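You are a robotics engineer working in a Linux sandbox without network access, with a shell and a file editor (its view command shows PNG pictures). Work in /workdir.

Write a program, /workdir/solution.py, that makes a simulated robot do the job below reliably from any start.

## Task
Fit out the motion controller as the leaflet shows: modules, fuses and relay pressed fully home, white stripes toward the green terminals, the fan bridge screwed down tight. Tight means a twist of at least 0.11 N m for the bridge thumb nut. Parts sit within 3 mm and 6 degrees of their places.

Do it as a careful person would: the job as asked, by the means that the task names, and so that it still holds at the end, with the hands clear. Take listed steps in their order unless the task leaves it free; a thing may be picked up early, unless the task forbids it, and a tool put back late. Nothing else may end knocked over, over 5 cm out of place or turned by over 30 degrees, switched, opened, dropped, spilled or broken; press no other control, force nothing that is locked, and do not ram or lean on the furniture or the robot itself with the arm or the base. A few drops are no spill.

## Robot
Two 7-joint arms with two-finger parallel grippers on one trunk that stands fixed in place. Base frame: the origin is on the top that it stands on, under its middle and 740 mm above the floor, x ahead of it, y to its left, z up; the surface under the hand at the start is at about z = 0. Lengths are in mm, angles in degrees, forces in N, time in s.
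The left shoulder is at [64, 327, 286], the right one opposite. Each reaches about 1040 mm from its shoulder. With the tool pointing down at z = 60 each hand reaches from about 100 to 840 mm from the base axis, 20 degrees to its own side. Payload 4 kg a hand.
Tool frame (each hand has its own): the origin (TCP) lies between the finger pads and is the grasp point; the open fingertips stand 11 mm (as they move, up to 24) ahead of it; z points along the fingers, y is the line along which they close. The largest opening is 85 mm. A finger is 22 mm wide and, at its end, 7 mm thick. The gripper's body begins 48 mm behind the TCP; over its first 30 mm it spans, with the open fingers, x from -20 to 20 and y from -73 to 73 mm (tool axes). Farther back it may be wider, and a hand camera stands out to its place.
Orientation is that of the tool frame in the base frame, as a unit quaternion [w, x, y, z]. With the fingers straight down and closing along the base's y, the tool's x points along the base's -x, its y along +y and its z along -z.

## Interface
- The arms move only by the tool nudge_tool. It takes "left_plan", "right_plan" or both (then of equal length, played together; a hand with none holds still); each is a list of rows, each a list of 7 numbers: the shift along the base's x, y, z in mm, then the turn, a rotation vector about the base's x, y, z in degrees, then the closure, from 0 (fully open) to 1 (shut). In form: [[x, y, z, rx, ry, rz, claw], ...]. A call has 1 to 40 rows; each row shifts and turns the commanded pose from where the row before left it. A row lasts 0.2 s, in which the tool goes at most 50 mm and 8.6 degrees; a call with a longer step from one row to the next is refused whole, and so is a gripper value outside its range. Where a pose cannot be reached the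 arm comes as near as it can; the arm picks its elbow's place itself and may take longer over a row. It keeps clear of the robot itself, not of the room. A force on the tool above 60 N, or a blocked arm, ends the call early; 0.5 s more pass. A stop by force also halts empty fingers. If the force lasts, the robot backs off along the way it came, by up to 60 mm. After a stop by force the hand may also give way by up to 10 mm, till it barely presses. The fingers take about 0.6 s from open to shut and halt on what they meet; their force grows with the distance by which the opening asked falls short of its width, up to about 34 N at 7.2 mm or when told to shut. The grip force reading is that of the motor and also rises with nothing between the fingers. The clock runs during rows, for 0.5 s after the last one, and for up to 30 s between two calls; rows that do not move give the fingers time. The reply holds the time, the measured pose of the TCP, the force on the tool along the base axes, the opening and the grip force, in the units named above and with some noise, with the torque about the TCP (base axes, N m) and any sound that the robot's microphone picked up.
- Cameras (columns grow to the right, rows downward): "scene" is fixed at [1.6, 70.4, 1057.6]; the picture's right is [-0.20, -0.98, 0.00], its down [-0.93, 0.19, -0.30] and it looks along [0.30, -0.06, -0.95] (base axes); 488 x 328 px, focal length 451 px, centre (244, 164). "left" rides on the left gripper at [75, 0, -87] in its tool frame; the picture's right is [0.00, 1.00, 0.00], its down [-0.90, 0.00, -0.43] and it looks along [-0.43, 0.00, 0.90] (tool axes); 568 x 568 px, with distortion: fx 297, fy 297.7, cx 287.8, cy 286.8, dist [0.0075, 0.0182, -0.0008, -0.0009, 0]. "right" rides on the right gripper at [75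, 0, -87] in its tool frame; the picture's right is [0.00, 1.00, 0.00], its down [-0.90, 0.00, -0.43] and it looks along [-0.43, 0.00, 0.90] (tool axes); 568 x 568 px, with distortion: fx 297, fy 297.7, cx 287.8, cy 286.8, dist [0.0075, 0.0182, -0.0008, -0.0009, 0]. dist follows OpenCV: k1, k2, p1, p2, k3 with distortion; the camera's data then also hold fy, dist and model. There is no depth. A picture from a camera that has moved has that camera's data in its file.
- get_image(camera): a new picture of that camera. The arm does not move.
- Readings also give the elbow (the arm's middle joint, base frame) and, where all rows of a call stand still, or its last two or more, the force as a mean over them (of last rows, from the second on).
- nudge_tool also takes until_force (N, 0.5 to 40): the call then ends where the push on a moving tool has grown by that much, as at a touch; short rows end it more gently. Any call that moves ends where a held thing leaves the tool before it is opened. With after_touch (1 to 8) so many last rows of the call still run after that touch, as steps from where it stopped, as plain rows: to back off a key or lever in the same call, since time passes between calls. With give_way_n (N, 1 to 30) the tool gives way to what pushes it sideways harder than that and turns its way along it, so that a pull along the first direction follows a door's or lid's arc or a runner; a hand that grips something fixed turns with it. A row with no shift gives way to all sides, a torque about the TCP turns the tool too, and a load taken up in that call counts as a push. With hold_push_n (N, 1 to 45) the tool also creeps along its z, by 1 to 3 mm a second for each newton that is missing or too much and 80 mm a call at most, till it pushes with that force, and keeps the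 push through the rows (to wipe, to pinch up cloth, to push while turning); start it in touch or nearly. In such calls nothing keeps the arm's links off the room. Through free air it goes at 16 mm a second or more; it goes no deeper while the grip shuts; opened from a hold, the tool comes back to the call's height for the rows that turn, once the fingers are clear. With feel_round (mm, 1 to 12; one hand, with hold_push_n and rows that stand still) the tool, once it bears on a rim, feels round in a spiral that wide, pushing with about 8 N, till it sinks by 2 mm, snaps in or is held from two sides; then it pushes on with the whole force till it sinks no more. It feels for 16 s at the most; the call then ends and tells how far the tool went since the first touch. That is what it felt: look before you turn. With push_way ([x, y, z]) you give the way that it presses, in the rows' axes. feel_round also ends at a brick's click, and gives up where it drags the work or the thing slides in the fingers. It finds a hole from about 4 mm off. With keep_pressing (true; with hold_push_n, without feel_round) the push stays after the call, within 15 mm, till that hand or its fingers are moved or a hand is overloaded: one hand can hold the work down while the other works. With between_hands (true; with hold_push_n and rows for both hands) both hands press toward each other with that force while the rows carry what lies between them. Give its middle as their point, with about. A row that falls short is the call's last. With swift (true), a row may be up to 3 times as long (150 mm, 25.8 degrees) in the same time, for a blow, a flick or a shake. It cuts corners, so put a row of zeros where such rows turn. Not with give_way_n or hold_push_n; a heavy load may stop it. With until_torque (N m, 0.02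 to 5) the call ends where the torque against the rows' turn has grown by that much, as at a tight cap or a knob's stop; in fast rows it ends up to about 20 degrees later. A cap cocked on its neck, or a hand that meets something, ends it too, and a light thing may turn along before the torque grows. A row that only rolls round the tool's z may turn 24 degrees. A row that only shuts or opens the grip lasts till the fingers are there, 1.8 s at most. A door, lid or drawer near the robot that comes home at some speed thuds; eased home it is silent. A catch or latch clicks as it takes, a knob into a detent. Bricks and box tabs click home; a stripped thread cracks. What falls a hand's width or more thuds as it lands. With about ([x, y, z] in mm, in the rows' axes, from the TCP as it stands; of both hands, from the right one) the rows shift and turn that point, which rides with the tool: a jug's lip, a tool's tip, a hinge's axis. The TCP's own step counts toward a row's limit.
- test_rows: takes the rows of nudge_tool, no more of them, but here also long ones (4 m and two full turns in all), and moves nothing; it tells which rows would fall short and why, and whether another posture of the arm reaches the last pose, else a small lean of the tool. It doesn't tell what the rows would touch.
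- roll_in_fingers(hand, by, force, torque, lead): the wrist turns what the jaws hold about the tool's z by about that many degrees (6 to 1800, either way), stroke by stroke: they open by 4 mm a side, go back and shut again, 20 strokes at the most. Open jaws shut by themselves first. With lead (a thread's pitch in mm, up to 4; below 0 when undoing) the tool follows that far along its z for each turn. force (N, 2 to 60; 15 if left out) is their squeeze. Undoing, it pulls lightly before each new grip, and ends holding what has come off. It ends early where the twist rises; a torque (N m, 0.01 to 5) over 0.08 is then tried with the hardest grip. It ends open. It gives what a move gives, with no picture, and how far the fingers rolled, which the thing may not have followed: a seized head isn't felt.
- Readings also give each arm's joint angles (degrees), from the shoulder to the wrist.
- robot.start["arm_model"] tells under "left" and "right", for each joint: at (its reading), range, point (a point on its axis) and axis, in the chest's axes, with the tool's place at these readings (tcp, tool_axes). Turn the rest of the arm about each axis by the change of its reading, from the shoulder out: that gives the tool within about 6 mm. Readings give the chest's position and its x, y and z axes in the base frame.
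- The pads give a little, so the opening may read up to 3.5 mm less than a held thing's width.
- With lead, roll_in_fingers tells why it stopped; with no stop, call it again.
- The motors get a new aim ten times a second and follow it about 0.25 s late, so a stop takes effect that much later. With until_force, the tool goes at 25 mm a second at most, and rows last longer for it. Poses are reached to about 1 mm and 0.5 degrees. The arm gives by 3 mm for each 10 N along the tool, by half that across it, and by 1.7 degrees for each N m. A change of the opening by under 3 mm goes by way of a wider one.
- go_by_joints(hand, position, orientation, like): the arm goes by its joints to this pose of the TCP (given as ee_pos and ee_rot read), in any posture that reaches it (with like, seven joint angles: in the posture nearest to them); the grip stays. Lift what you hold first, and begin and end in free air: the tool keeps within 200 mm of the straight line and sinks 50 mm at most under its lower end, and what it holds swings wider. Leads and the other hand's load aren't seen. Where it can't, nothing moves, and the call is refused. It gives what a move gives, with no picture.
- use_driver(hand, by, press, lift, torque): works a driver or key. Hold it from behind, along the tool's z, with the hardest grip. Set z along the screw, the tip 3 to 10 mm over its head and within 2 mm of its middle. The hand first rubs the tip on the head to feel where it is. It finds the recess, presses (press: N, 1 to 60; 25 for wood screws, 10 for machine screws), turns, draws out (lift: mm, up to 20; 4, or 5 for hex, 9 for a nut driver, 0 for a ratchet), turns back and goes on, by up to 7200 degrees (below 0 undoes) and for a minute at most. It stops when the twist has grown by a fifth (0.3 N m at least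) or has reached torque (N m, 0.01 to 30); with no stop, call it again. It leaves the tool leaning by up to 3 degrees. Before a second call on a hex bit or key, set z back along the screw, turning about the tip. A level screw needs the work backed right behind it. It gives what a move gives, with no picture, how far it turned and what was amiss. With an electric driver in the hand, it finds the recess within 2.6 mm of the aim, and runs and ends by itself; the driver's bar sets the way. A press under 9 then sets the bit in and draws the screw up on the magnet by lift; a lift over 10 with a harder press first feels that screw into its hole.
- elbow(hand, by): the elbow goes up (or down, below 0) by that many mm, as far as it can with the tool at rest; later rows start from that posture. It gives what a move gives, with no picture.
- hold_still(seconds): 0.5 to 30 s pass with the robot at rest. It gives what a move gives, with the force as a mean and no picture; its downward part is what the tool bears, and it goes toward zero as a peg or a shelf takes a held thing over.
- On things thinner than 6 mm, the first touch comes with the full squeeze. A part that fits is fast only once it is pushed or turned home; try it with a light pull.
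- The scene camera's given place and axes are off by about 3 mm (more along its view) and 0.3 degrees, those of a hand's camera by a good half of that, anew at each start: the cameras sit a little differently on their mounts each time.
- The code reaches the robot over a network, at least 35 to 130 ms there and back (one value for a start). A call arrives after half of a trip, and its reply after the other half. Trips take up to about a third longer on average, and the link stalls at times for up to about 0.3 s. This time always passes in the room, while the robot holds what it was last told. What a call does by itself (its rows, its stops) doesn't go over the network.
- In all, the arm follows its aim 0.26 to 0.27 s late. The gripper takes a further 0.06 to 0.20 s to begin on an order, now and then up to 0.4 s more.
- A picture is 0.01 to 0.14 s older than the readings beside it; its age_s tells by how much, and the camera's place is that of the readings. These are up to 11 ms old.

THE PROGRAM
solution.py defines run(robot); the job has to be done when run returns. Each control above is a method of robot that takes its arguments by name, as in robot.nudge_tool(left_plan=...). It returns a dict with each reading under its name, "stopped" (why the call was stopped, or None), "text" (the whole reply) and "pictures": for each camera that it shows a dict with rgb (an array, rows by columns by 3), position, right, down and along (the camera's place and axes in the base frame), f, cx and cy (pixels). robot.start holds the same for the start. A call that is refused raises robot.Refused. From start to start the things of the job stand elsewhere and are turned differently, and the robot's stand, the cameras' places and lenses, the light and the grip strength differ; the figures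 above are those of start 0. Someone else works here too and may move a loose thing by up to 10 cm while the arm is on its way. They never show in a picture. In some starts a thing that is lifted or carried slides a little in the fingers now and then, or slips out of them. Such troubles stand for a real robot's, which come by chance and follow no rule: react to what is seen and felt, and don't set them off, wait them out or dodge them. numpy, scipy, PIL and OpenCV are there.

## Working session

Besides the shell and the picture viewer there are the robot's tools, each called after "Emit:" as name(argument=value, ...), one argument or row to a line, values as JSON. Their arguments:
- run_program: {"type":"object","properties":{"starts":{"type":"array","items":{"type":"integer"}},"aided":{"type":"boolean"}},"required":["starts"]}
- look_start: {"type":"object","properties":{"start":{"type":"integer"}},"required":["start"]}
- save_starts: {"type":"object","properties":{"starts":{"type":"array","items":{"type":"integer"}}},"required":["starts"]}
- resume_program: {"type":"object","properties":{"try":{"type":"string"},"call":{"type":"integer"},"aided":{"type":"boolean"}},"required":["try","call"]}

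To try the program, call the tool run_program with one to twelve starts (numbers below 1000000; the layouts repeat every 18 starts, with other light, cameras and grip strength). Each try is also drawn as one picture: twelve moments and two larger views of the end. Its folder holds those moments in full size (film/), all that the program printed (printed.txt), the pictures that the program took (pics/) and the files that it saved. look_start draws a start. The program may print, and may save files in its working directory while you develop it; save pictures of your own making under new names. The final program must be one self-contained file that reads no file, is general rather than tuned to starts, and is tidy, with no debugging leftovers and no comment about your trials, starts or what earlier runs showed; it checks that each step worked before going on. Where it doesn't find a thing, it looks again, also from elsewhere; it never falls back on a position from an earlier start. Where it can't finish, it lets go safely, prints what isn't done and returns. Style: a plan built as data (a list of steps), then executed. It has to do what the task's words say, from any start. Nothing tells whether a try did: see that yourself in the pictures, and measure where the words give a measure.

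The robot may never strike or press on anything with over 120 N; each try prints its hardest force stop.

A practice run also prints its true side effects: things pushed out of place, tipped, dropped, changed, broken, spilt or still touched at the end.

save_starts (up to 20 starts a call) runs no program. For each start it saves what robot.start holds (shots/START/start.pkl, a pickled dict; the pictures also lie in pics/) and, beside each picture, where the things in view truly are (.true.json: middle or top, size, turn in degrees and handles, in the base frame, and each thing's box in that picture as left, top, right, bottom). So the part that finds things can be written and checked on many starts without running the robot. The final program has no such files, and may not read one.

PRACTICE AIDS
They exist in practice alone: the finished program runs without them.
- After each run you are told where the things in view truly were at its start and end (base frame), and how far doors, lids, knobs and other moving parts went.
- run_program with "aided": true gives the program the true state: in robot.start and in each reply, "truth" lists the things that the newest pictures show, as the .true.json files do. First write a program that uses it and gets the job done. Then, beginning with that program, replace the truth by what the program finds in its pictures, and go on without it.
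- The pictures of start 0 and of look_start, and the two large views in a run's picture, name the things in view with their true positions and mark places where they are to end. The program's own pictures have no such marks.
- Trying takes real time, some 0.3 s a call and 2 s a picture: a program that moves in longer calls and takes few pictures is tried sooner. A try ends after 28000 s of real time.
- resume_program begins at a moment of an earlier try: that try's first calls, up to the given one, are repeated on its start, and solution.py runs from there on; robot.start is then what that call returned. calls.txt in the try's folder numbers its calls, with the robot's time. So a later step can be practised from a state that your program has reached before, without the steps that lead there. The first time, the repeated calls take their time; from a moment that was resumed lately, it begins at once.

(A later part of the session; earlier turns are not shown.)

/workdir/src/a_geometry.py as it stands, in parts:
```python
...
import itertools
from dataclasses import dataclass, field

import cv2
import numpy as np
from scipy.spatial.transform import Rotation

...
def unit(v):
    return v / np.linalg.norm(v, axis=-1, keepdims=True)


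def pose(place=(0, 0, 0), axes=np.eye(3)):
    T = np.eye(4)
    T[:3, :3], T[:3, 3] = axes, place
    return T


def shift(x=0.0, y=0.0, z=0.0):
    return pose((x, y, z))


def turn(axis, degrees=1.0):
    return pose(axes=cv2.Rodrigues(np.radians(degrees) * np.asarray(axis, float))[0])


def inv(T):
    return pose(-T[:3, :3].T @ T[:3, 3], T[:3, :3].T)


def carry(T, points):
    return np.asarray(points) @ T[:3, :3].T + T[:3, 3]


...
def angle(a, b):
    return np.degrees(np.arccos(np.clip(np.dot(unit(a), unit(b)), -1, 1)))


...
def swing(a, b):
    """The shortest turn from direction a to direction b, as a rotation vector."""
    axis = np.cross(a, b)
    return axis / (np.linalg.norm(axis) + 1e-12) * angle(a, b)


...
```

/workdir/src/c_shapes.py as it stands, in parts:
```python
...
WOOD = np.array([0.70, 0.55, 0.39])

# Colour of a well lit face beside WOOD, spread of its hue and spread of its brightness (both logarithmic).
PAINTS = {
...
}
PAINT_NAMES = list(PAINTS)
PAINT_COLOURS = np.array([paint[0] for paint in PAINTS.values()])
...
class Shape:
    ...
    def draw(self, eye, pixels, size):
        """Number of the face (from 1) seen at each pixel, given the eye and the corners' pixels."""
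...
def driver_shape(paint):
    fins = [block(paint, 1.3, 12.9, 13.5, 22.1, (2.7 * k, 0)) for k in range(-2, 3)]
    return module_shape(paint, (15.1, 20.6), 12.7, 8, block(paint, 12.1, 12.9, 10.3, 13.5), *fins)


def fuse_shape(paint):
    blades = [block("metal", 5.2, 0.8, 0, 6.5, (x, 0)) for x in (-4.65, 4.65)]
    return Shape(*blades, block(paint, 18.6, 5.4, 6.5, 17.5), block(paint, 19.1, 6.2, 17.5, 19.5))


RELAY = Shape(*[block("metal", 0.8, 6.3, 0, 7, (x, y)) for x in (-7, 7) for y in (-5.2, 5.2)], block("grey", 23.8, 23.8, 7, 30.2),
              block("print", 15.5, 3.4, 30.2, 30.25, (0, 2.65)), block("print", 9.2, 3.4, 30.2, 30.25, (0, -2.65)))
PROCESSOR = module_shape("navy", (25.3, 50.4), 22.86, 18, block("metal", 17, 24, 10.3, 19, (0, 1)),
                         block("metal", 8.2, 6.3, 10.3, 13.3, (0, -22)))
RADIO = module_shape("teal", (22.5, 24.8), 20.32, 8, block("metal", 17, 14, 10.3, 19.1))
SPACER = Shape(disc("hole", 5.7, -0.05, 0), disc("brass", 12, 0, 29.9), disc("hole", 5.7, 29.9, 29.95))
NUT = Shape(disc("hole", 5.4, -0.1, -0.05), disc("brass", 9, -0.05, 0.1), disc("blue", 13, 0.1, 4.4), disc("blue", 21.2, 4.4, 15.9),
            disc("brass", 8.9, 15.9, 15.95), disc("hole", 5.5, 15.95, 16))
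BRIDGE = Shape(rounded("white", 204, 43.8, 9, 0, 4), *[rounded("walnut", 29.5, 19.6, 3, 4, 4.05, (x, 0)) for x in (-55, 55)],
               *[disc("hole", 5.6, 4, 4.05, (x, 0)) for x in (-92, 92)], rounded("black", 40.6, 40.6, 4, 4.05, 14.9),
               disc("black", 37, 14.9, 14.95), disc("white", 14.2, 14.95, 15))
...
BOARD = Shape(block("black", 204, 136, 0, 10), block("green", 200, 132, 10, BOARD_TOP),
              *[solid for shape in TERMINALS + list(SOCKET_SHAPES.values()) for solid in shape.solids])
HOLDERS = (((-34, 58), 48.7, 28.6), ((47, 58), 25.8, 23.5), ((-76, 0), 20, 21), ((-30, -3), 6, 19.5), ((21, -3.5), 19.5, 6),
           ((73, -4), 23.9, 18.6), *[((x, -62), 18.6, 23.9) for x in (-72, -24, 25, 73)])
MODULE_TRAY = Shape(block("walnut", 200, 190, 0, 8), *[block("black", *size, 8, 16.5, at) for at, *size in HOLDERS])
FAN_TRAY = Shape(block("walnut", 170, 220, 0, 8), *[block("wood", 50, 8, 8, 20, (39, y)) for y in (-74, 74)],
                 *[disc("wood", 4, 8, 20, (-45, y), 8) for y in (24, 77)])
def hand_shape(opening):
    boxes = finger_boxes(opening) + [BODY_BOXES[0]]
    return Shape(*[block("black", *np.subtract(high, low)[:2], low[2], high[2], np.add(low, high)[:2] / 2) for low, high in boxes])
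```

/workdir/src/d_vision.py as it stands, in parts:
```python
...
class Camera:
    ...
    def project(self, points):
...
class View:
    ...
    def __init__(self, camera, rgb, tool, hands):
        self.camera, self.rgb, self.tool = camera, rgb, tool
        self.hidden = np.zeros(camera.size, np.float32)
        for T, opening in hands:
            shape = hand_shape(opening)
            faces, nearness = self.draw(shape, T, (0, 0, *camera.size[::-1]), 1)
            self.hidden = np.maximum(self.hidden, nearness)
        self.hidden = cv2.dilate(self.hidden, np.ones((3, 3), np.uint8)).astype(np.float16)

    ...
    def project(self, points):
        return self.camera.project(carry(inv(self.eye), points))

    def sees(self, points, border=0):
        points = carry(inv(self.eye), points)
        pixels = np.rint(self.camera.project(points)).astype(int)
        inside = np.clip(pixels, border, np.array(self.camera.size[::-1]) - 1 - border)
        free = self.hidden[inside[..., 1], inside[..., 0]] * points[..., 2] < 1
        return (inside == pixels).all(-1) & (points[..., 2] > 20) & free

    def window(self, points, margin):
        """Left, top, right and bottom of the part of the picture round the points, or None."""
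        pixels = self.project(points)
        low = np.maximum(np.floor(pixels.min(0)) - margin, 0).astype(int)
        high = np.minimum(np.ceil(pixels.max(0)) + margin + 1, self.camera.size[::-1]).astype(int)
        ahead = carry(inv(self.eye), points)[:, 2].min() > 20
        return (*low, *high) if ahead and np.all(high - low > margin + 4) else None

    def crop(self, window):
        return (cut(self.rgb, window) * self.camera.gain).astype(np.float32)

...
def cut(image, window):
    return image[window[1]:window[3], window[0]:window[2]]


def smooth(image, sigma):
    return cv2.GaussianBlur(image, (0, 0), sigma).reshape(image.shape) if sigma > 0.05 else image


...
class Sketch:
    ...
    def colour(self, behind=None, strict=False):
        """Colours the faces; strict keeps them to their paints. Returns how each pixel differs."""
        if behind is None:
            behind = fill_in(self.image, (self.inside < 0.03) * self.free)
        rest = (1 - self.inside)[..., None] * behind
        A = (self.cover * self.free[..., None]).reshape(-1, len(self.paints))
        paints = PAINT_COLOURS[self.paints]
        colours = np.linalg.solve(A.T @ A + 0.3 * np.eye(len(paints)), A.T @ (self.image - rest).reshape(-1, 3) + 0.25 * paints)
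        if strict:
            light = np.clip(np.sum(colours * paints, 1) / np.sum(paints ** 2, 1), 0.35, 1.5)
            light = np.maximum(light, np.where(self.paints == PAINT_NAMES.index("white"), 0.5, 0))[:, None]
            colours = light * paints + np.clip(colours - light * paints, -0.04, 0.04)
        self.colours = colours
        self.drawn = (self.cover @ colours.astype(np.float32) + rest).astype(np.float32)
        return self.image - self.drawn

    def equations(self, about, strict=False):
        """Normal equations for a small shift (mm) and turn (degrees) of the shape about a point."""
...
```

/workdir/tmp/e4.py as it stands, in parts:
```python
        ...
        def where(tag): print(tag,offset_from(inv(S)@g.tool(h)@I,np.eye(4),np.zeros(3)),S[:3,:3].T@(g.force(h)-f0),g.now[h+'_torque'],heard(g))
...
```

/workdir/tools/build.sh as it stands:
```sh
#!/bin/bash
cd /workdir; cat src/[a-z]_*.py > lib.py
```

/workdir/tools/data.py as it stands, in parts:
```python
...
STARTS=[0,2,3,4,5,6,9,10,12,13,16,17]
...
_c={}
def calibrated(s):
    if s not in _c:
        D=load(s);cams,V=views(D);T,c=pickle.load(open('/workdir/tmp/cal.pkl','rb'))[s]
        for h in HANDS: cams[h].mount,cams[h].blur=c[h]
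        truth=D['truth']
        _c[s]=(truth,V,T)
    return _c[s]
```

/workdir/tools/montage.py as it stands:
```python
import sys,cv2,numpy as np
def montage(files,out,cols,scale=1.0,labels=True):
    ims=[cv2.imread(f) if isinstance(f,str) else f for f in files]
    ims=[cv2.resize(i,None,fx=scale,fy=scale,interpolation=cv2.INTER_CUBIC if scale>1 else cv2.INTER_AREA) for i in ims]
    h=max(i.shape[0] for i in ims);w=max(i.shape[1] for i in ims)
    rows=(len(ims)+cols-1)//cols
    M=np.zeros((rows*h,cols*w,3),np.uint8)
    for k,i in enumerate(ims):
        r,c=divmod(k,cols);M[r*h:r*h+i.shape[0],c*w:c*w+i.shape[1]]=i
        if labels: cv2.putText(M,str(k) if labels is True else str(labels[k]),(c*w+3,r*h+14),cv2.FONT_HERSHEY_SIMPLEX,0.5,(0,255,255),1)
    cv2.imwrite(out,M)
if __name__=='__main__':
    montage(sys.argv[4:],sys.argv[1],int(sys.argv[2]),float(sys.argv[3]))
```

View /workdir/tmp/m.png

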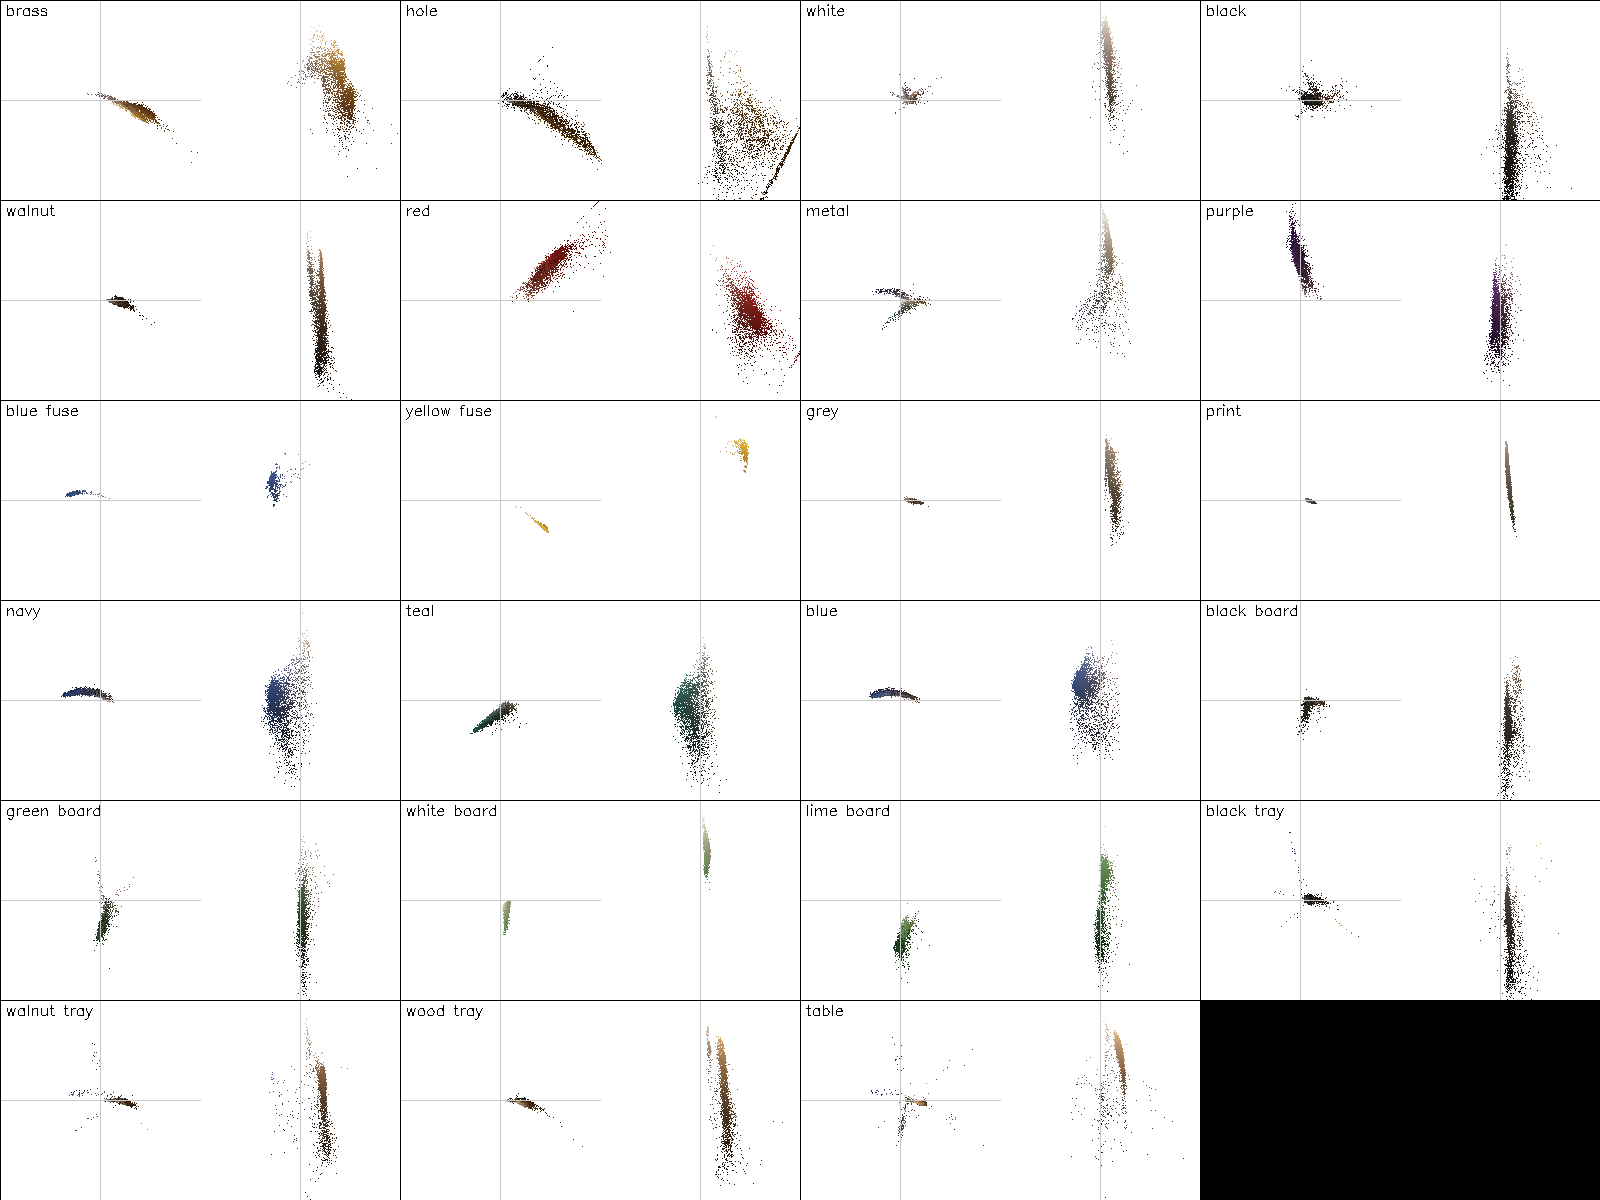

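```bash
cd /workdir && python3 - <<'E'
p='src/c_shapes.py';s=open(p).read()
a=s.index('# Colour of a well lit');b=s.index('PAINT_NAMES =')
s=s[:a]+'''# Usual colour beside WOOD, with the spreads of its saturation, hue and brightness (all logarithmic).
PAINTS = {
    "red": ((0.44, 0.11, 0.08), 0.24, 0.08, 0.32), "purple": ((0.24, 0.12, 0.25), 0.22, 0.06, 0.34),
    "blue": ((0.24, 0.30, 0.43), 0.14, 0.03, 0.32), "navy": ((0.17, 0.22, 0.35), 0.16, 0.03, 0.36),
    "teal": ((0.16, 0.28, 0.25), 0.15, 0.03, 0.34), "yellow": ((0.76, 0.60, 0.22), 0.10, 0.035, 0.25),
    "brass": ((0.52, 0.34, 0.13), 0.13, 0.04, 0.32), "grey": ((0.48, 0.43, 0.37), 0.035, 0.015, 0.30),
    "white": ((0.66, 0.60, 0.52), 0.04, 0.03, 0.28), "metal": ((0.62, 0.55, 0.46), 0.06, 0.04, 0.33),
    "black": ((0.20, 0.17, 0.15), 0.055, 0.035, 0.38), "lime": ((0.31, 0.50, 0.28), 0.13, 0.04, 0.35),
    "green": ((0.18, 0.29, 0.17), 0.10, 0.035, 0.28), "print": ((0.42, 0.38, 0.33), 0.035, 0.015, 0.30),
    "hole": ((0.22, 0.14, 0.07), 0.30, 0.08, 0.60), "walnut": ((0.43, 0.31, 0.21), 0.03, 0.015, 0.17),
    "wood": (WOOD, 0.04, 0.015, 0.17), "shadow": ((0.46, 0.35, 0.23), 0.045, 0.02, 0.35),
}
'''+s[b:]
s=s.replace('''(-76, 0), 20, 21), ((-30, -3)''','''(-75.5, 0), 20, 21), ((-30, -3.5)''').replace('(73, -4), 23.9','(72.5, -4), 23.9').replace('(x, -62), 18.6, 23.9) for x in (-72, -24, 25, 73)','(x, -61.5), 18.6, 23.9) for x in (-72, -24, 24.3, 72.4)')
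s=s.rstrip('\n')+'''


def sphere(count):
    heights, around = 1 - (2 * np.arange(count) + 1) / count, np.pi * (3 - 5 ** 0.5) * np.arange(count)
    return np.c_[np.sqrt(1 - heights ** 2)[:, None] * np.c_[np.cos(around), np.sin(around)], heights]


@dataclass(eq=False)
class Kind:
    """A sort of thing, with the paint that gives it away and the number of turns about z in which it looks alike."""

    name: str
    shape: Shape
    paint: str
    symmetry: int = 1
    flat: bool = False

    SIGHTS, SAMPLES = sphere(260), 160

    @cached_property
    def looks(self):
        """For each line of sight: points spread over what is seen, their paints, and the area seen."""
        shape, size, looks = self.shape, 96, []
        distance, scale = 200 + shape.radius, 44 / shape.radius
        for sight in self.SIGHTS:
            axes = turn(swing(Z, -sight))[:3, :3]
            eye = shape.centre + distance * sight
            corners = (shape.corners - eye) @ axes
            faces = shape.draw(eye, corners[:, :2] / corners[:, 2:] * distance * scale + size / 2, (size, size)).ravel()
            seen = np.argsort(faces, kind="stable")[np.sum(faces == 0):]
            chosen = seen[((np.arange(self.SAMPLES) + 0.5) * len(seen) / self.SAMPLES).astype(int)]
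            rays = np.c_[(np.c_[chosen % size, chosen // size] - size / 2) / (distance * scale), np.ones(len(chosen))] @ axes.T
            depth = np.clip(1 / (shape.nearness(eye, rays, faces[chosen]) + 1e-9), 200, distance + shape.radius)
            points = np.clip(eye + rays * depth[:, None], shape.low, shape.high) - shape.centre
            looks.append((points.astype(np.float32), shape.paints[shape.shades[faces[chosen] - 1]], len(seen) / scale ** 2))
        return [np.array(column) for column in zip(*looks)]

    @cached_property
    def rests(self):
        """The poses in which it lies still on the table, the upright one first."""
        shape = self.shape
        bulk = [cv2.contourArea(np.float32(outline)) * (top - bottom) for _, outline, bottom, top in shape.solids]
        corners = shape.corners - np.average(np.c_[shape.middles, shape.levels.mean(1)], 0, bulk)
        rests, downs = [], []
        for down in [] if self.flat else sorted(ConvexHull(corners).equations[:, :3], key=lambda down: down[2]):
            T = turn(swing(down + 1e-9 * X, -Z))
            rocked = [turn(axis, 4) @ T for axis in sphere(24) * (1, 1, 0)]
            alike = [carry(turn(Z, 360 * k / self.symmetry), down) for k in range(self.symmetry)]
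            stable = all(carry(R, corners)[:, 2].min() <= carry(T, corners)[:, 2].min() + 1e-6 for R in rocked)
            if stable and not any(angle(a, b) < 16 for a in alike for b in downs):
                downs.append(down)
                rests.append(shift(*-carry(T, shape.centre)[:2], -carry(T, shape.corners)[:, 2].min()) @ T)
        return rests or [np.eye(4)]

    def twins(self, T):
        return [T @ turn(Z, 360 * k / self.symmetry) for k in range(self.symmetry)]


ROUND = 12
KINDS = {kind.name: kind for kind in (
    Kind("controller", BOARD, "green", flat=True), Kind("module tray", MODULE_TRAY, "walnut", flat=True),
    Kind("fan tray", FAN_TRAY, "walnut", flat=True), Kind("fan bridge", BRIDGE, "white", 2),
    Kind("red driver", driver_shape("red"), "red"), Kind("purple driver", driver_shape("purple"), "purple"),
    Kind("relay", RELAY, "grey"), Kind("yellow fuse", fuse_shape("yellow"), "yellow", 2),
    Kind("blue fuse", fuse_shape("blue"), "blue", 2), Kind("radio", RADIO, "teal"), Kind("processor", PROCESSOR, "navy"),
    Kind("spacer", SPACER, "brass", ROUND), Kind("thumb nut", NUT, "blue", ROUND))}
'''
open(p,'w').write(s)
p='src/a_geometry.py';s=open(p).read()
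s=s.replace('from dataclasses import dataclass, field\n','from dataclasses import dataclass\nfrom functools import cached_property\n').replace('from scipy.spatial.transform','from scipy.spatial import ConvexHull\nfrom scipy.spatial.transform')
open(p,'w').write(s)
p='src/d_vision.py';s=open(p).read()
s=s.replace('0.35, 1.5)','0.35, 1.7)').replace('PAINT_NAMES.index("white"), 0.5, 0)','PAINT_NAMES.index("white"), 0.55, 0)')
open(p,'w').write(s)
E
cat > src/e_finding.py <<'E'


# ---------------------------------------------------------------- finding things by their colours

GROUND = {"wood": 1.0, "shadow": 0.3, "black": 0.01, "white": 0.01, "green": 0.003}
GRID_STEP = 3.0
GRID = np.stack(np.meshgrid(np.arange(30, 700, GRID_STEP), np.arange(-780, 780, GRID_STEP), [0], indexing="ij"), -1)[:, :, 0]


def tones(rgb):
    """Warmth beside a neutral grey, magenta and brightness of colours."""
    red, green, blue = np.moveaxis(np.log(rgb + np.float32(0.02)), -1, 0)
    return (red - blue) / 2 - 0.12, (red + blue) / 2 - green, np.log(rgb.mean(-1) + 0.02)


def likeness(tone, paint):
    """The density of a paint's colours at the given tones."""
    colour, *spreads = PAINTS[paint]
    usual = [float(value) for value in tones(np.array(colour))]
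    warm, magenta, bright = (a - b for a, b in zip(tone, usual))
    along = unit(np.array([usual[0] + 0.02, usual[1]])).tolist()
    offsets = warm * along[0] + magenta * along[1], magenta * along[0] - warm * along[1], bright
    return (1 + sum((a / b) ** 2 for a, b in zip(offsets, spreads)) / 9) ** -6 / float(15 * np.prod(spreads))


class Evidence:
    """For a window of a picture: how much better each paint explains a pixel than the table and the known things do."""

    def __init__(self, view, window, paints, known, coarse=1):
        self.view, self.window, self.coarse = view, window, coarse
        self.nearness = cut(view.hidden, window).astype(np.float32)
        labels = np.full(self.nearness.shape, -1)
        for shape, T in known:
            own = view.window(carry(T, shape.corners), 1) or (0, 0, 0, 0)
            own = (*np.maximum(own[:2], window[:2]), *np.minimum(own[2:], window[2:]))
            if own[0] < own[2] and own[1] < own[3]:
                faces, nearness = view.draw(shape, T, own, 1)
                part = np.subtract(own, window[:2] * 2)
                front = nearness > cut(self.nearness, part)
                cut(self.nearness, part)[front] = nearness[front]
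                cut(labels, part)[front] = shape.paints[shape.shades[faces[front] - 1]]
        labels, self.nearness = labels[::coarse, ::coarse], self.nearness[::coarse, ::coarse]
        self.tone = tones(smooth(view.crop(window), 0.4 * coarse)[::coarse, ::coarse])
        ground = 0.002 + sum(share * likeness(self.tone, paint) for paint, share in GROUND.items())
        for paint in np.unique(labels[labels >= 0]):
            near = cv2.dilate((labels == paint).astype(np.uint8), np.ones((5, 5) if coarse == 1 else (3, 3), np.uint8))
            ground = ground + near * likeness(self.tone, PAINT_NAMES[paint])
        self.slots = np.zeros(len(PAINTS), int)
        self.slots[paints] = np.arange(len(paints))
        self.maps = np.dstack([np.log(np.minimum(likeness(self.tone, PAINT_NAMES[paint]) / ground + 0.1, 15)) for paint in paints])
        self.labelled = labels >= 0

    def cells(self, points):
        """Row and column for points in the camera's frame, and whether they are in plain sight."""
        pixels = np.rint((self.view.camera.project(points) - np.float32(self.window[:2])) / self.coarse).astype(int)
        cols, rows = np.clip(pixels[..., 0], 0, self.maps.shape[1] - 1), np.clip(pixels[..., 1], 0, self.maps.shape[0] - 1)
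        inside = (cols == pixels[..., 0]) & (rows == pixels[..., 1]) & (points[..., 2] > 20)
        return rows, cols, inside & (self.nearness[rows, cols] * (points[..., 2] - 5) < 1)

    def score(self, kind, axes, centres):
        """For each pose (axes and centre): the evidence summed over the area seen, and that area."""
        eye = self.view.eye
        sights = np.einsum("pji,pj->pi", axes, eye[:3, 3] - centres)
        points, paints, areas = (column[np.argmax(sights @ kind.SIGHTS.T, 1)] for column in kind.looks)
        points = points @ np.float32(axes.transpose(0, 2, 1) @ eye[:3, :3]) + np.float32(carry(inv(eye), centres))[:, None]
        rows, cols, seen = self.cells(points)
        return np.array([np.mean(self.maps[rows, cols, self.slots[paints]] * seen, 1), seen.mean(1)]) * areas

    def stray(self, kind, T):
        """The area of the kind's own paint round the shape, as a share of the shape's area."""
        faces = self.view.draw(kind.shape, T, self.window, 1)[0][::self.coarse, ::self.coarse]
        distance = cv2.distanceTransform((faces == 0).astype(np.uint8), cv2.DIST_L2, 3)
        ring = (distance > 1.5) & (distance < 3 + 0.4 * np.sqrt(np.sum(faces > 0)))
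        return np.sum(self.maps[..., self.slots[PAINT_NAMES.index(kind.paint)]][ring] > 1) / (np.sum(faces > 0) + 10)


def paint_maps(views, paints, known):
    """For each paint, the mean evidence over the table's grid at the height where the views agree best."""
    levels = (5, 14, 24)
    sums, weights = np.zeros((len(levels), *GRID.shape[:2], len(paints)), np.float32), np.zeros((len(levels), *GRID.shape[:2], 1), np.float32)
    for view in views:
        evidence = Evidence(view, (0, 0, *view.camera.size[::-1]), [PAINT_NAMES.index(paint) for paint in paints], known, 2)
        for k, level in enumerate(levels):
            points = np.float32(carry(inv(view.eye), GRID + level * Z))
            rows, cols, seen = evidence.cells(points)
            weight = (seen * (300 / np.linalg.norm(points, axis=2)) ** 2)[..., None]
            sums[k] += evidence.maps[rows, cols] * weight
            weights[k] += weight
    return dict(zip(paints, np.moveaxis(np.maximum(sums / (weights + 0.2), 0).max(0), 2, 0)))


def peaks(field, kind, count):
    """The places on the table where a thing of that size would cover most of the field."""
    sigma = min(kind.shape.radius / 3.5, 30) / GRID_STEP
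    field = smooth(np.ascontiguousarray(field), sigma)
    if not kind.flat:
        field = field - 0.8 * smooth(field, 3 * sigma)
    tops = np.argwhere((field == cv2.dilate(field, np.ones((2 * int(2 * sigma) + 1,) * 2, np.uint8))) & (field > 0.08))
    return [GRID[tuple(top)] for top in sorted(tops, key=lambda top: -field[tuple(top)])[:count]]


@dataclass(eq=False)
class Match:
    """A pose of a kind, with its evidence (in mm² per view) and that evidence per area."""

    kind: Kind
    pose: np.ndarray
    score: float
    quality: float

    @property
    def centre(self):
        return carry(self.pose, self.kind.shape.centre)


def evidence_round(views, kind, place, known, limit=4):
    """The evidence round a place in the views that show it best."""
    reach = kind.shape.radius * 1.25 + 14
    ball = place + reach * sphere(40) * (1, 1, min(1, 35 / reach))
    worth = {view: np.mean(view.sees(place + 0.6 * (ball - place))) / np.linalg.norm(view.eye[:3, 3] - place) for view in views}
    best = [view for view in sorted(views, key=worth.get, reverse=True)[:limit] if worth[view] > 0.4 * max(worth.values())]
    near = [(shape, T) for shape, T in known if np.linalg.norm(carry(T, shape.centre) - place) < shape.radius + reach + 40]
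    windows = [(view, view.window(ball, 3)) for view in best]
    return [Evidence(view, window, np.unique(kind.shape.paints), near, 1 if reach < 60 else 2) for view, window in windows if window]


def judge(evidences, kind, T):
    score, area = sum(evidence.score(kind, T[None, :3, :3], carry(T, [kind.shape.centre])) for evidence in evidences)[:, 0]
    stray = np.median([evidence.stray(kind, T) for evidence in evidences])
    quality = score / (area + 10) - 2.5 * stray
    return Match(kind, T, quality * area / len(evidences), quality)


def search(evidences, kind, place, floor, tries, keep):
    """Climbs from many random poses near a place to the few different ones with the most evidence."""
    shape, random = kind.shape, np.random.default_rng(0)
    rests = np.array(kind.rests)[np.maximum(random.integers(-1, len(kind.rests), tries), 0), :3, :3]
    axes = Rotation.from_rotvec(random.uniform(-np.pi, np.pi, (tries, 1)) * Z).as_matrix() @ rests
    if shape.radius < 50:
        axes[:tries // 4] = Rotation.random(tries // 4, random_state=0).as_matrix()
    hull = shape.corners[ConvexHull(shape.corners).vertices] - shape.centre
    centres = place + random.normal(0, shape.radius / 7, (tries, 3))
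    centres[:, 2] = floor * random.integers(2, size=tries) - np.min(axes[:, 2] @ hull.T, 1)
    scores = sum(evidence.score(kind, axes, centres)[0] for evidence in evidences)
    for stage, stride in enumerate((1, 0.8, 0.6, 0.4, 0.25, 0.15, 0.08)):
        for _ in range(2 + 2 * stage):
            steps = random.normal(0, stride, (len(axes), 6)) * ([1.5 + shape.radius / 10] * 3 + [0.25 - shape.radius / 1000] * 3)
            steps *= (1, 1, 0, 0, 0, 1) if kind.flat else random.random(steps.shape) < 0.55
            new_axes, new_centres = Rotation.from_rotvec(steps[:, 3:]).as_matrix() @ axes, centres + steps[:, :3]
            new_centres[:, 2] = np.maximum(new_centres[:, 2], -np.min(new_axes[:, 2] @ hull.T, 1))
            new_scores = sum(evidence.score(kind, new_axes, new_centres)[0] for evidence in evidences)
            better = new_scores > scores
            axes[better], centres[better], scores[better] = new_axes[better], new_centres[better], new_scores[better]
        order = np.argsort(-scores)
        axes, centres, scores = axes[order], centres[order], scores[order]
        repeats = np.tril(turns_between(kind, axes, axes) < 25, -1).sum(1)
        order = np.sort(np.argsort(np.arange(len(axes)) + len(axes) * 0.15 * repeats)[:max(len(axes) // 2, 16)])
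        axes, centres, scores = axes[order], centres[order], scores[order]
    fresh = ~np.tril(turns_between(kind, axes, axes) < 25, -1).any(1)
    return [pose(centre - R @ shape.centre, R) for R, centre in zip(axes[fresh][:keep], centres[fresh])]


def turns_between(kind, first, second):
    """The angles between two sets of axes, but for turns in which the kind looks alike."""
    if kind.symmetry == ROUND:
        cosines = first[:, :, 2] @ second[:, :, 2].T
    else:
        twins = [(second @ T[:3, :3]).reshape(-1, 9) for T in kind.twins(np.eye(4))]
        cosines = (np.max([first.reshape(-1, 9) @ twin.T for twin in twins], 0) - 1) / 2
    return np.degrees(np.arccos(np.clip(cosines, -1, 1)))


def find(views, wanted, known):
    """The best matches that don't overlap, for a list of kinds in which a kind may come more than once."""
    fields, matches, found = paint_maps(views, list({kind.paint for kind in wanted}), known), [], []
    for kind in dict.fromkeys(wanted):
        rivals = sum(other.paint in (kind.paint, {"blue": "navy", "navy": "blue"}.get(kind.paint)) for other in wanted)
        for place in peaks(fields[kind.paint], kind, rivals + 3):
            evidences = evidence_round(views, kind, place + 12 * Z, known)
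            if evidences:
                matches.append(judge(evidences, kind, search(evidences, kind, place, 8, 160, 1)[0]))
    for match in sorted(matches, key=lambda match: -match.score):
        apart = all(np.linalg.norm((match.centre - other.centre)[:2]) > 0.7 * min(match.kind.shape.radius, other.kind.shape.radius)
                    for other in found)
        if apart and match.quality > 0 and sum(other.kind is match.kind for other in found) < wanted.count(match.kind):
            found.append(match)
    return found, matches
E
tools/build.sh
cat > tmp/t12.py <<'E'
import sys,time;sys.path.insert(0,'tools')
from data import *
import data
N={'red driver module':'red driver','purple driver module':'purple driver','processor module':'processor','radio module':'radio','brass spacer':'spacer','bridge thumb nut':'thumb nut','motion controller':'controller'}
if sys.argv[1]=='r':
    for k in KINDS.values(): t=time.time();k.looks;print(k.name,[round(angle(T[:3,2],Z)) for T in k.rests],round(time.time()-t,2))
    sys.exit()
for s in map(int,sys.argv[1:]):
    truth,V,B=calibrated(s);V=[v for v in V if v.tag=='survey'];known=[];t0=time.time();out=[]
    for names in(['controller'],['module tray'],['fan bridge'],['fan tray'],['red driver']*2+['purple driver']*3+['relay','yellow fuse','blue fuse','radio','processor']+['spacer','thumb nut']*2):
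        found,ms=find(V,[KINDS[n] for n in names],known);known+=[(m.kind.shape,m.pose) for m in found]
        for m in ms:
            d=min([(np.linalg.norm(m.centre-t['centre']),t['tilt']) for t in truth if N.get(t['name'],t['name'])==m.kind.name] or [(-1,0)])
            if m in found: out.append(f"{'' if d[0]<6 else '**'}{m.kind.name[:8]} {m.quality:.1f} d{d[0]:.0f}"+(f" {m.centre[:2].round()} {np.degrees(np.arctan2(m.pose[1,0],m.pose[0,0])):.0f}" if not 0<d[0]<6 else ''))
            elif 0<d[0]<6: out.append(f"MISSED {m.kind.name} {m.quality:.1f} T{d[1]}")
            elif m.quality>.3 and not any(np.linalg.norm(m.centre-f.centre)<15 for f in found): out.append(f"(rej {m.kind.name} {m.quality:.1f} {m.centre.round()})")
        if len(found)<len(names): out.append(f'FEW {len(found)}/{len(names)}')
    print(s,round(time.time()-t0),'; '.join(out));data._c.clear()
E
export OMP_NUM_THREADS=1; python3 tmp/t12.py r;  (python3 tmp/t12.py 0 2 3 > tmp/a.txt 2>&1 & python3 tmp/t12.py 4 5 6 > tmp/b.txt 2>&1; wait); cat tmp/a.txt tmp/b.txt
```

```text
controller [0] 0.37
module tray [0] 0.3
fan tray [0] 0.19
fan bridge [0, 90, 179] 0.51
red driver [0, 97, 97, 108, 108, 180] 0.41
purple driver [0, 97, 97, 108, 108, 180] 0.41
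relay [0, 90, 90, 90, 90, 179] 0.37
yellow fuse [0, 88, 89, 180] 0.29
blue fuse [0, 88, 89, 180] 0.31
radio [0, 69, 69, 107, 107, 121, 122, 180] 0.44
processor [0, 69, 69, 88, 90, 91, 115, 115, 180] 0.66
spacer [0, 90, 179] 0.55
thumb nut [0, 47, 90, 179] 0.81
0 41 **controll 1.8 d10 [302.  46.] -177; (rej controller 1.0 [756. 316.  11.]); (rej controller 0.3 [737. -83.  11.]); (rej module tray 0.9 [ 356. -173.    8.]); module t 2.2 d-1 [337. 291.] -89; (rej module tray 1.2 [ 340. -649.    8.]); (rej module tray 0.8 [ 264. -650.    8.]); **fan brid 0.9 d481 [ 123. -704.] -3; fan tray 2.0 d-1 [ 350. -170.] -88; (rej fan tray 1.9 [ 313. -635.   10.]); (rej fan tray 1.4 [ 285. -635.   10.]); (rej fan tray 0.5 [-39. -17.  18.]); MISSED red driver 2.0 T0; red driv 2.1 d1; **red driv 1.9 d245 [677. 285.] -64; (rej red driver 0.9 [ 440. -670.   17.]); (rej red driver 1.1 [ 429. -664.   24.]); purple d 2.3 d1; purple d 2.1 d1; purple d 2.4 d1; (rej purple driver 1.1 [608. 181.  18.]); (rej purple driver 0.3 [527. -45.  14.]); **relay 1.4 d7 [224. 429.] 118; (rej relay 0.5 [463. 272.  22.]); (rej relay 0.7 [ 315. -345.   13.]); (rej relay 1.0 [ 459. -257.   15.]); **yellow f 2.0 d7 [415. 439.] 130; (rej yellow fuse 0.3 [527.   8.  18.]); blue fus 2.5 d1; (rej blue fuse 0.6 [528. -43.  17.]); (rej blue fuse 1.4 [461. 259.  14.]); (rej blue fuse 0.8 [464. 283.  14.]); (rej radio 1.8 [524. 214.  27.]); radio 2.1 d4; (rej radio 1.0 [522. -46.  16.]); (rej radio 0.8 [526. -89.  13.]); MISSED processor 1.9 T0; (rej processor 1.6 [614. 186.  20.]); (rej processor 0.7 [518. -51.  24.]); **processo 2.0 d221 [688. 277.] 57; spacer 2.4 d1; spacer 2.4 d1; (rej spacer 0.8 [675. -41.  20.]); (rej thumb nut 0.8 [458. 259.  11.]); thumb nu 2.1 d1; (rej thumb nut 0.4 [464. 285.  12.]); (rej thumb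 nut 1.2 [533. -44.  25.]); thumb nu 2.0 d1; (rej thumb nut 2.2 [609. 180.  11.])
2 33 **controll 2.0 d18 [ 337. -151.] -89; (rej controller 1.1 [737.  -4.  11.]); (rej module tray 0.8 [ 350. -382.    8.]); module t 2.3 d-1 [338.  90.] -90; (rej module tray 0.5 [-29. -23.   8.]); (rej module tray 1.1 [219. 814.   8.]); **fan brid 0.7 d1021 [219. 541.] -28; fan tray 1.8 d-1 [ 343. -376.] -88; (rej fan tray 0.5 [-34. -20.  18.]); (rej fan tray 1.1 [182. 848.  10.]); red driv 2.3 d1; MISSED red driver 2.1 T0; **red driv 2.1 d271 [666. -64.] -166; (rej red driver 1.7 [ 680. -184.   15.]); purple d 2.4 d3; purple d 2.5 d2; purple d 2.3 d2; (rej purple driver 1.4 [518. -31.  24.]); (rej purple driver 0.3 [ 526. -287.   14.]); **relay 2.0 d6 [478. 117.] 97; (rej relay 0.5 [ 227. -162.   16.]); (rej relay 1.2 [ 410. -384.   19.]); yellow f 2.4 d3; (rej yellow fuse 1.9 [155. 592.  14.]); blue fus 2.5 d2; (rej blue fuse 1.4 [204. 116.  17.]); (rej blue fuse 0.7 [ 528. -290.   16.]); (rej blue fuse 0.3 [182. 139.   5.]); **radio 1.3 d334 [529. -24.] 161; (rej radio 1.2 [ 519. -149.   17.]); (rej radio 1.0 [529.  -4.  20.]); (rej processor 1.0 [ 539. -285.   34.]); processo 2.0 d2; (rej processor 1.5 [685.  21.  14.]); spacer 2.4 d1; spacer 2.2 d1; (rej spacer 1.7 [156. 589.  22.]); (rej spacer 1.6 [158. 668.  24.]); thumb nu 2.0 d1; (rej thumb nut 1.0 [206. 114.  11.]); (rej thumb nut 1.3 [ 533. -287.   26.]); thumb nu 2.0 d2; (rej thumb nut 1.2 [707.  99.  20.])
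3 33 **controll 2.1 d18 [ 350. -155.] -94; (rej controller 1.1 [749.  52.  11.]); (rej module tray 0.8 [ 352. -395.    8.]); module t 2.2 d-1 [337.  92.] -88; (rej module tray 0.8 [193. 798.  16.]); **fan brid 0.8 d1051 [213. 537.] -21; fan tray 1.9 d-1 [ 358. -383.] -91; (rej fan tray 0.5 [160. 826.  18.]); (rej fan tray 0.6 [-37. -19.  10.]); (rej fan tray 0.5 [ 371. -825.   18.]); red driv 2.3 d2; MISSED red driver 1.9 T180; **red driv 1.8 d207 [693.  78.] -96; (rej red driver 1.0 [701.  49.  14.]); purple d 2.5 d2; purple d 2.4 d1; purple d 2.4 d3; (rej purple driver 0.9 [698. -40.  15.]); relay 2.0 d1; (rej relay 0.9 [ 373. -417.   19.]); (rej relay 0.7 [ 551. -312.   16.]); yellow f 2.0 d2; (rej yellow fuse 1.7 [157. 589.  16.]); (rej yellow fuse 1.2 [166. 671.  22.]); blue fus 2.4 d1; (rej blue fuse 0.5 [ 545. -259.   19.]); radio 1.8 d1; (rej radio 1.7 [532.  -2.  22.]); (rej radio 0.7 [ 536. -129.   14.]); (rej radio 1.1 [ 541. -256.   14.]); MISSED processor 2.2 T21; processo 2.3 d1; (rej processor 0.4 [ 533. -257.   23.]); (rej processor 1.6 [ 599. -154.   21.]); spacer 2.4 d1; spacer 2.2 d1; (rej spacer 1.5 [154. 591.  22.]); (rej spacer 1.5 [160. 671.  24.]); thumb nu 2.0 d2; (rej thumb nut 0.9 [ 546. -258.   30.]); thumb nu 2.0 d1
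4 39 **controll 2.0 d18 [ 337. -251.] -92; (rej controller 0.6 [ 760. -342.   19.]); (rej module tray 0.9 [ 329. -477.    8.]); module t 2.0 d-1 [338.  -8.] -89; (rej module tray 0.4 [-25.  22.  16.]); **fan brid 0.7 d424 [ 537. -152.] -89; fan tray 1.6 d-1 [ 333. -471.] 92; (rej fan tray 1.6 [  2. 657.  10.]); (rej fan tray 0.4 [-27.  37.  18.]); (rej fan tray 0.4 [ 34. 753.  18.]); red driv 2.2 d2; red driv 1.9 d2; (rej red driver 0.7 [ 532. -409.   22.]); purple d 2.3 d1; purple d 2.2 d2; purple d 2.4 d1; (rej purple driver 0.7 [ 611. -239.    9.]); (rej purple driver 1.2 [ 617. -196.   13.]); relay 1.9 d2; yellow f 2.3 d3; (rej yellow fuse 1.1 [161. 501.  10.]); blue fus 2.4 d0; (rej blue fuse 0.7 [162.  50.   3.]); (rej blue fuse 0.9 [191.  40.  13.]); (rej blue fuse 0.5 [ 529. -409.   19.]); (rej blue fuse 2.1 [ 617. -197.   14.]); (rej radio 1.5 [ 701. -282.   13.]); (rej radio 1.9 [ 654. -155.   14.]); radio 2.2 d2; (rej radio 1.0 [ 524. -404.   16.]); MISSED processor 2.0 T0; (rej processor 1.5 [ 606. -209.   18.]); processo 2.2 d3; (rej processor 0.5 [ 520. -403.   23.]); spacer 2.3 d2; (rej spacer 1.5 [147. 504.   7.]); spacer 2.1 d1; (rej spacer 1.6 [152. 582.  18.]); thumb nu 2.0 d1; (rej thumb nut 0.4 [163.  54.  11.]); (rej thumb nut 0.7 [194.  40.  15.]); (rej thumb nut 1.8 [ 617. -198.    8.]); (rej thumb nut 0.9 [ 536. -408.   25.]); thumb nu 1.9 d2
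5 30 **controll 1.7 d10 [287.   1.] -89; (rej controller 1.1 [667. 116.  19.]); (rej module tray 0.8 [ 297. -254.    8.]); module t 1.6 d-1 [288. 239.] -91; (rej module tray 1.5 [ 319. -695.    8.]); (rej module tray 1.2 [ 163. -706.    8.]); **fan brid 0.3 d386 [ 547. -639.] -178; fan tray 2.1 d-1 [ 287. -245.] -73; (rej fan tray 1.9 [ 305. -687.   10.]); (rej fan tray 1.8 [ 235. -688.   10.]); red driv 2.3 d1; red driv 2.2 d1; (rej red driver 1.3 [593. 133.  15.]); (rej red driver 0.3 [ 310. -619.   10.]); (rej red driver 2.2 [636. 180.  14.]); purple d 2.3 d4; purple d 2.5 d1; purple d 2.4 d1; relay 1.7 d2; (rej relay 0.7 [185. -13.  18.]); (rej relay 0.7 [ 343. -390.   14.]); MISSED yellow fuse 1.4 T87; (rej yellow fuse 0.7 [394. -39.  20.]); **yellow f 1.8 d522 [114. 726.] 38; blue fus 2.6 d1; (rej blue fuse 0.5 [368. 223.  17.]); (rej blue fuse 2.0 [623. 201.   3.]); (rej radio 0.3 [607.  -0.  15.]); (rej radio 0.6 [570. 185.  17.]); **radio 1.4 d428 [577. 153.] -143; (rej radio 0.6 [620. 198.  15.]); processo 2.2 d1; MISSED processor 2.0 T3; (rej processor 2.0 [624. 182.  21.]); (rej processor 1.4 [614. 155.  41.]); MISSED spacer 2.1 T0; spacer 2.3 d0; (rej spacer 0.3 [135. 206.   7.]); **spacer 2.0 d840 [102. 746.] 12; thumb nu 2.1 d2; thumb nu 2.0 d1; (rej thumb nut 0.8 [338. 234.  12.]); (rej thumb nut 0.3 [369. 219.  11.]); (rej thumb nut 1.2 [621. 196.  15.]); (rej thumb nut 0.3 [602. 142.  11.])
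6 34 **controll 2.2 d18 [ 255. -136.] -173; (rej controller 0.4 [ 805. -320.   19.]); module t 2.0 d-1 [339.  91.] -90; (rej module tray 1.0 [-30. -24.  16.]); **fan brid 0.9 d960 [208. 534.] -22; fan tray 1.0 d-1 [ 347. -378.] -91; (rej fan tray 0.9 [-22. -33.  10.]); red driv 2.2 d1; red driv 2.1 d2; (rej red driver 0.4 [ 598. -230.   12.]); purple d 2.4 d2; purple d 2.3 d2; purple d 2.0 d1; (rej purple driver 0.8 [ 599. -179.   14.]); (rej purple driver 0.5 [698. -40.  19.]); (rej purple driver 0.6 [ 541. -265.   20.]); relay 2.5 d5; (rej relay 0.7 [173.  60.  19.]); (rej relay 1.0 [ 263. -415.   21.]); yellow f 2.5 d2; (rej yellow fuse 1.1 [165. 593.  20.]); blue fus 2.5 d3; (rej blue fuse 1.0 [223.  -2.  19.]); (rej blue fuse 0.6 [ 542. -266.   20.]); (rej blue fuse 0.9 [223.  -1.  18.]); (rej radio 0.8 [551.  -4.  16.]); (rej radio 0.6 [710.  87.  15.]); **radio 0.9 d438 [ 542. -174.] 102; (rej radio 0.9 [ 537. -267.   18.]); (rej processor 1.6 [ 616. -173.   16.]); processo 2.2 d4; (rej processor 0.5 [ 539. -279.   15.]); spacer 2.4 d1; spacer 2.3 d1; (rej spacer 1.7 [155. 594.  20.]); (rej spacer 1.6 [159. 671.  28.]); thumb nu 2.3 d2; thumb nu 2.1 d1; (rej thumb nut 0.4 [192. -11.  11.]); (rej thumb nut 0.8 [225.   0.  14.]); (rej thumb nut 0.8 [226.  -0.  11.]); (rej thumb nut 1.2 [ 549. -268.   26.])
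```

```bash
cd /workdir && python3 - <<'E'
p='src/e_finding.py';s=open(p).read()
a=s.index('def paint_maps');b=s.index('def peaks')
s=s[:a]+'''def paint_maps(views, paints, known):
    """For each paint, the mean evidence over the table's grid at the height where the views agree best."""
    levels = (5, 14, 24)
    sums = np.zeros((len(levels), *GRID.shape[:2], len(paints) + 1), np.float32)
    for view in views:
        evidence = Evidence(view, view.whole, [PAINT_NAMES.index(paint) for paint in paints], known, 2)
        maps = np.dstack([evidence.maps, np.ones(evidence.maps.shape[:2], np.float32)])
        for k, level in enumerate(levels):
            points = np.float32(carry(inv(view.eye), GRID + level * Z))
            ahead = np.abs(points[..., :2]).max(2) < points[..., 2]
            rows, cols, seen = evidence.cells(points[ahead])
            sums[k][ahead] += maps[rows, cols] * (seen * 300 ** 2 / np.sum(points[ahead] ** 2, 1))[:, None]
    return dict(zip(paints, np.moveaxis(np.maximum(sums[..., :-1] / (sums[..., -1:] + 0.2), 0).max(0), 2, 0)))


def morph(mask, operation, size):
    return cv2.morphologyEx(mask.astype(np.uint8), operation, np.ones((2 * int(size / GRID_STEP / 2) + 1,) * 2, np.uint8)) > 0


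class Table:
    """What the views tell of the table: where it is bare, where parts may lie, and how high the bulky things on it are."""

    def __init__(self, views):
        seen, bare, wood, white = np.zeros((4, *GRID.shape[:2]), bool)
        for view in views:
            tone, sees = tones(smooth(view.crop(view.whole), 1.5)), view.sees(GRID, 2)
            cols, rows = np.rint(view.project(GRID[sees])).astype(int).T
            like = {paint: likeness([part[rows, cols] for part in tone], paint) for paint in ("wood", "shadow", "white", "grey")}
            seen |= sees
            bare[sees] |= like["wood"] + like["shadow"] > 1 + like["white"] + like["grey"]
            wood[sees] |= like["wood"] > 2 * like["shadow"] + 10
            white[sees] |= like["white"] > 5
        outline = cv2.convexHull(np.argwhere(morph(wood, cv2.MORPH_OPEN, 40))[:, ::-1].astype(np.int32))
        inside = cv2.fillConvexPoly(np.zeros(seen.shape, np.uint8), outline, 1) > 0
        self.bare = morph(bare, cv2.MORPH_OPEN, 7) & inside
        self.bulky = morph(~morph(bare, cv2.MORPH_OPEN, 15), cv2.MORPH_OPEN, 66)
        self.open, self.paper = inside & seen & ~self.bulky, white

    def heights(self):
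        """Paper is taken to be a leaflet that slopes up away from the robot."""
        heights = np.zeros(GRID.shape[:2], np.float32)
        for row in range(1, len(heights)):
            rising = heights[row - 1] + np.where(heights[row - 1] > 0, 1.8 * GRID_STEP, 12)
            heights[row] = np.minimum(rising, 280) * self.bulky[row]
        return heights


'''+s[b:]
s=s.replace('def find(views, wanted, known):','def find(views, wanted, known, chance):').replace('peaks(fields[kind.paint], kind, rivals + 3)','peaks(fields[kind.paint] * chance, kind, rivals + 2)')
s=s.replace('key=lambda match: -match.score):','key=lambda match: -match.score * chance[cell_of(match.centre)]):').replace('apart and match.quality > 0 and','apart and match.quality * chance[cell_of(match.centre)] > 0.25 and')
s=s.replace('''def tones(rgb)''','''def cell_of(point):
    return tuple(np.clip(np.rint((point - GRID[0, 0])[:2] / GRID_STEP).astype(int), 0, np.subtract(GRID.shape[:2], 1)))


def tones(rgb)''')
open(p,'w').write(s)
p='src/d_vision.py';s=open(p).read()
s=s.replace('self.camera, self.rgb, self.tool = camera, rgb, tool','self.camera, self.rgb, self.tool, self.whole = camera, rgb, tool, (0, 0, *camera.size[::-1])').replace('''            shape = hand_shape(opening)
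            faces, nearness = self.draw(shape, T, (0, 0, *camera.size[::-1]), 1)
            self.hidden = np.maximum(self.hidden, nearness)''','''            self.hidden = np.maximum(self.hidden, self.draw(hand_shape(opening), T, self.whole, 1)[1])''')
open(p,'w').write(s)
E
tools/build.sh
cat > tmp/t13.py <<'E'
import sys,time;sys.path.insert(0,'tools')
from data import *
import data
ims=[]
for s in STARTS:
    truth,V,B=calibrated(s);V=[v for v in V if v.tag=='survey'];t=time.time();T=Table(V)
    im=np.dstack([T.bulky*255,T.bare*120+T.open*100,T.heights()*.9]).astype(np.uint8)
    for t in truth: cv2.circle(im,cell_of(np.array(t['centre']))[::-1],4,(0,0,255))
    ims.append(im[::-1,::-1].copy());data._c.clear()
montage(ims,'tmp/m.png',3,1,STARTS)
E
OMP_NUM_THREADS=1 python3 tmp/t13.py
```

```text
(no output)
```

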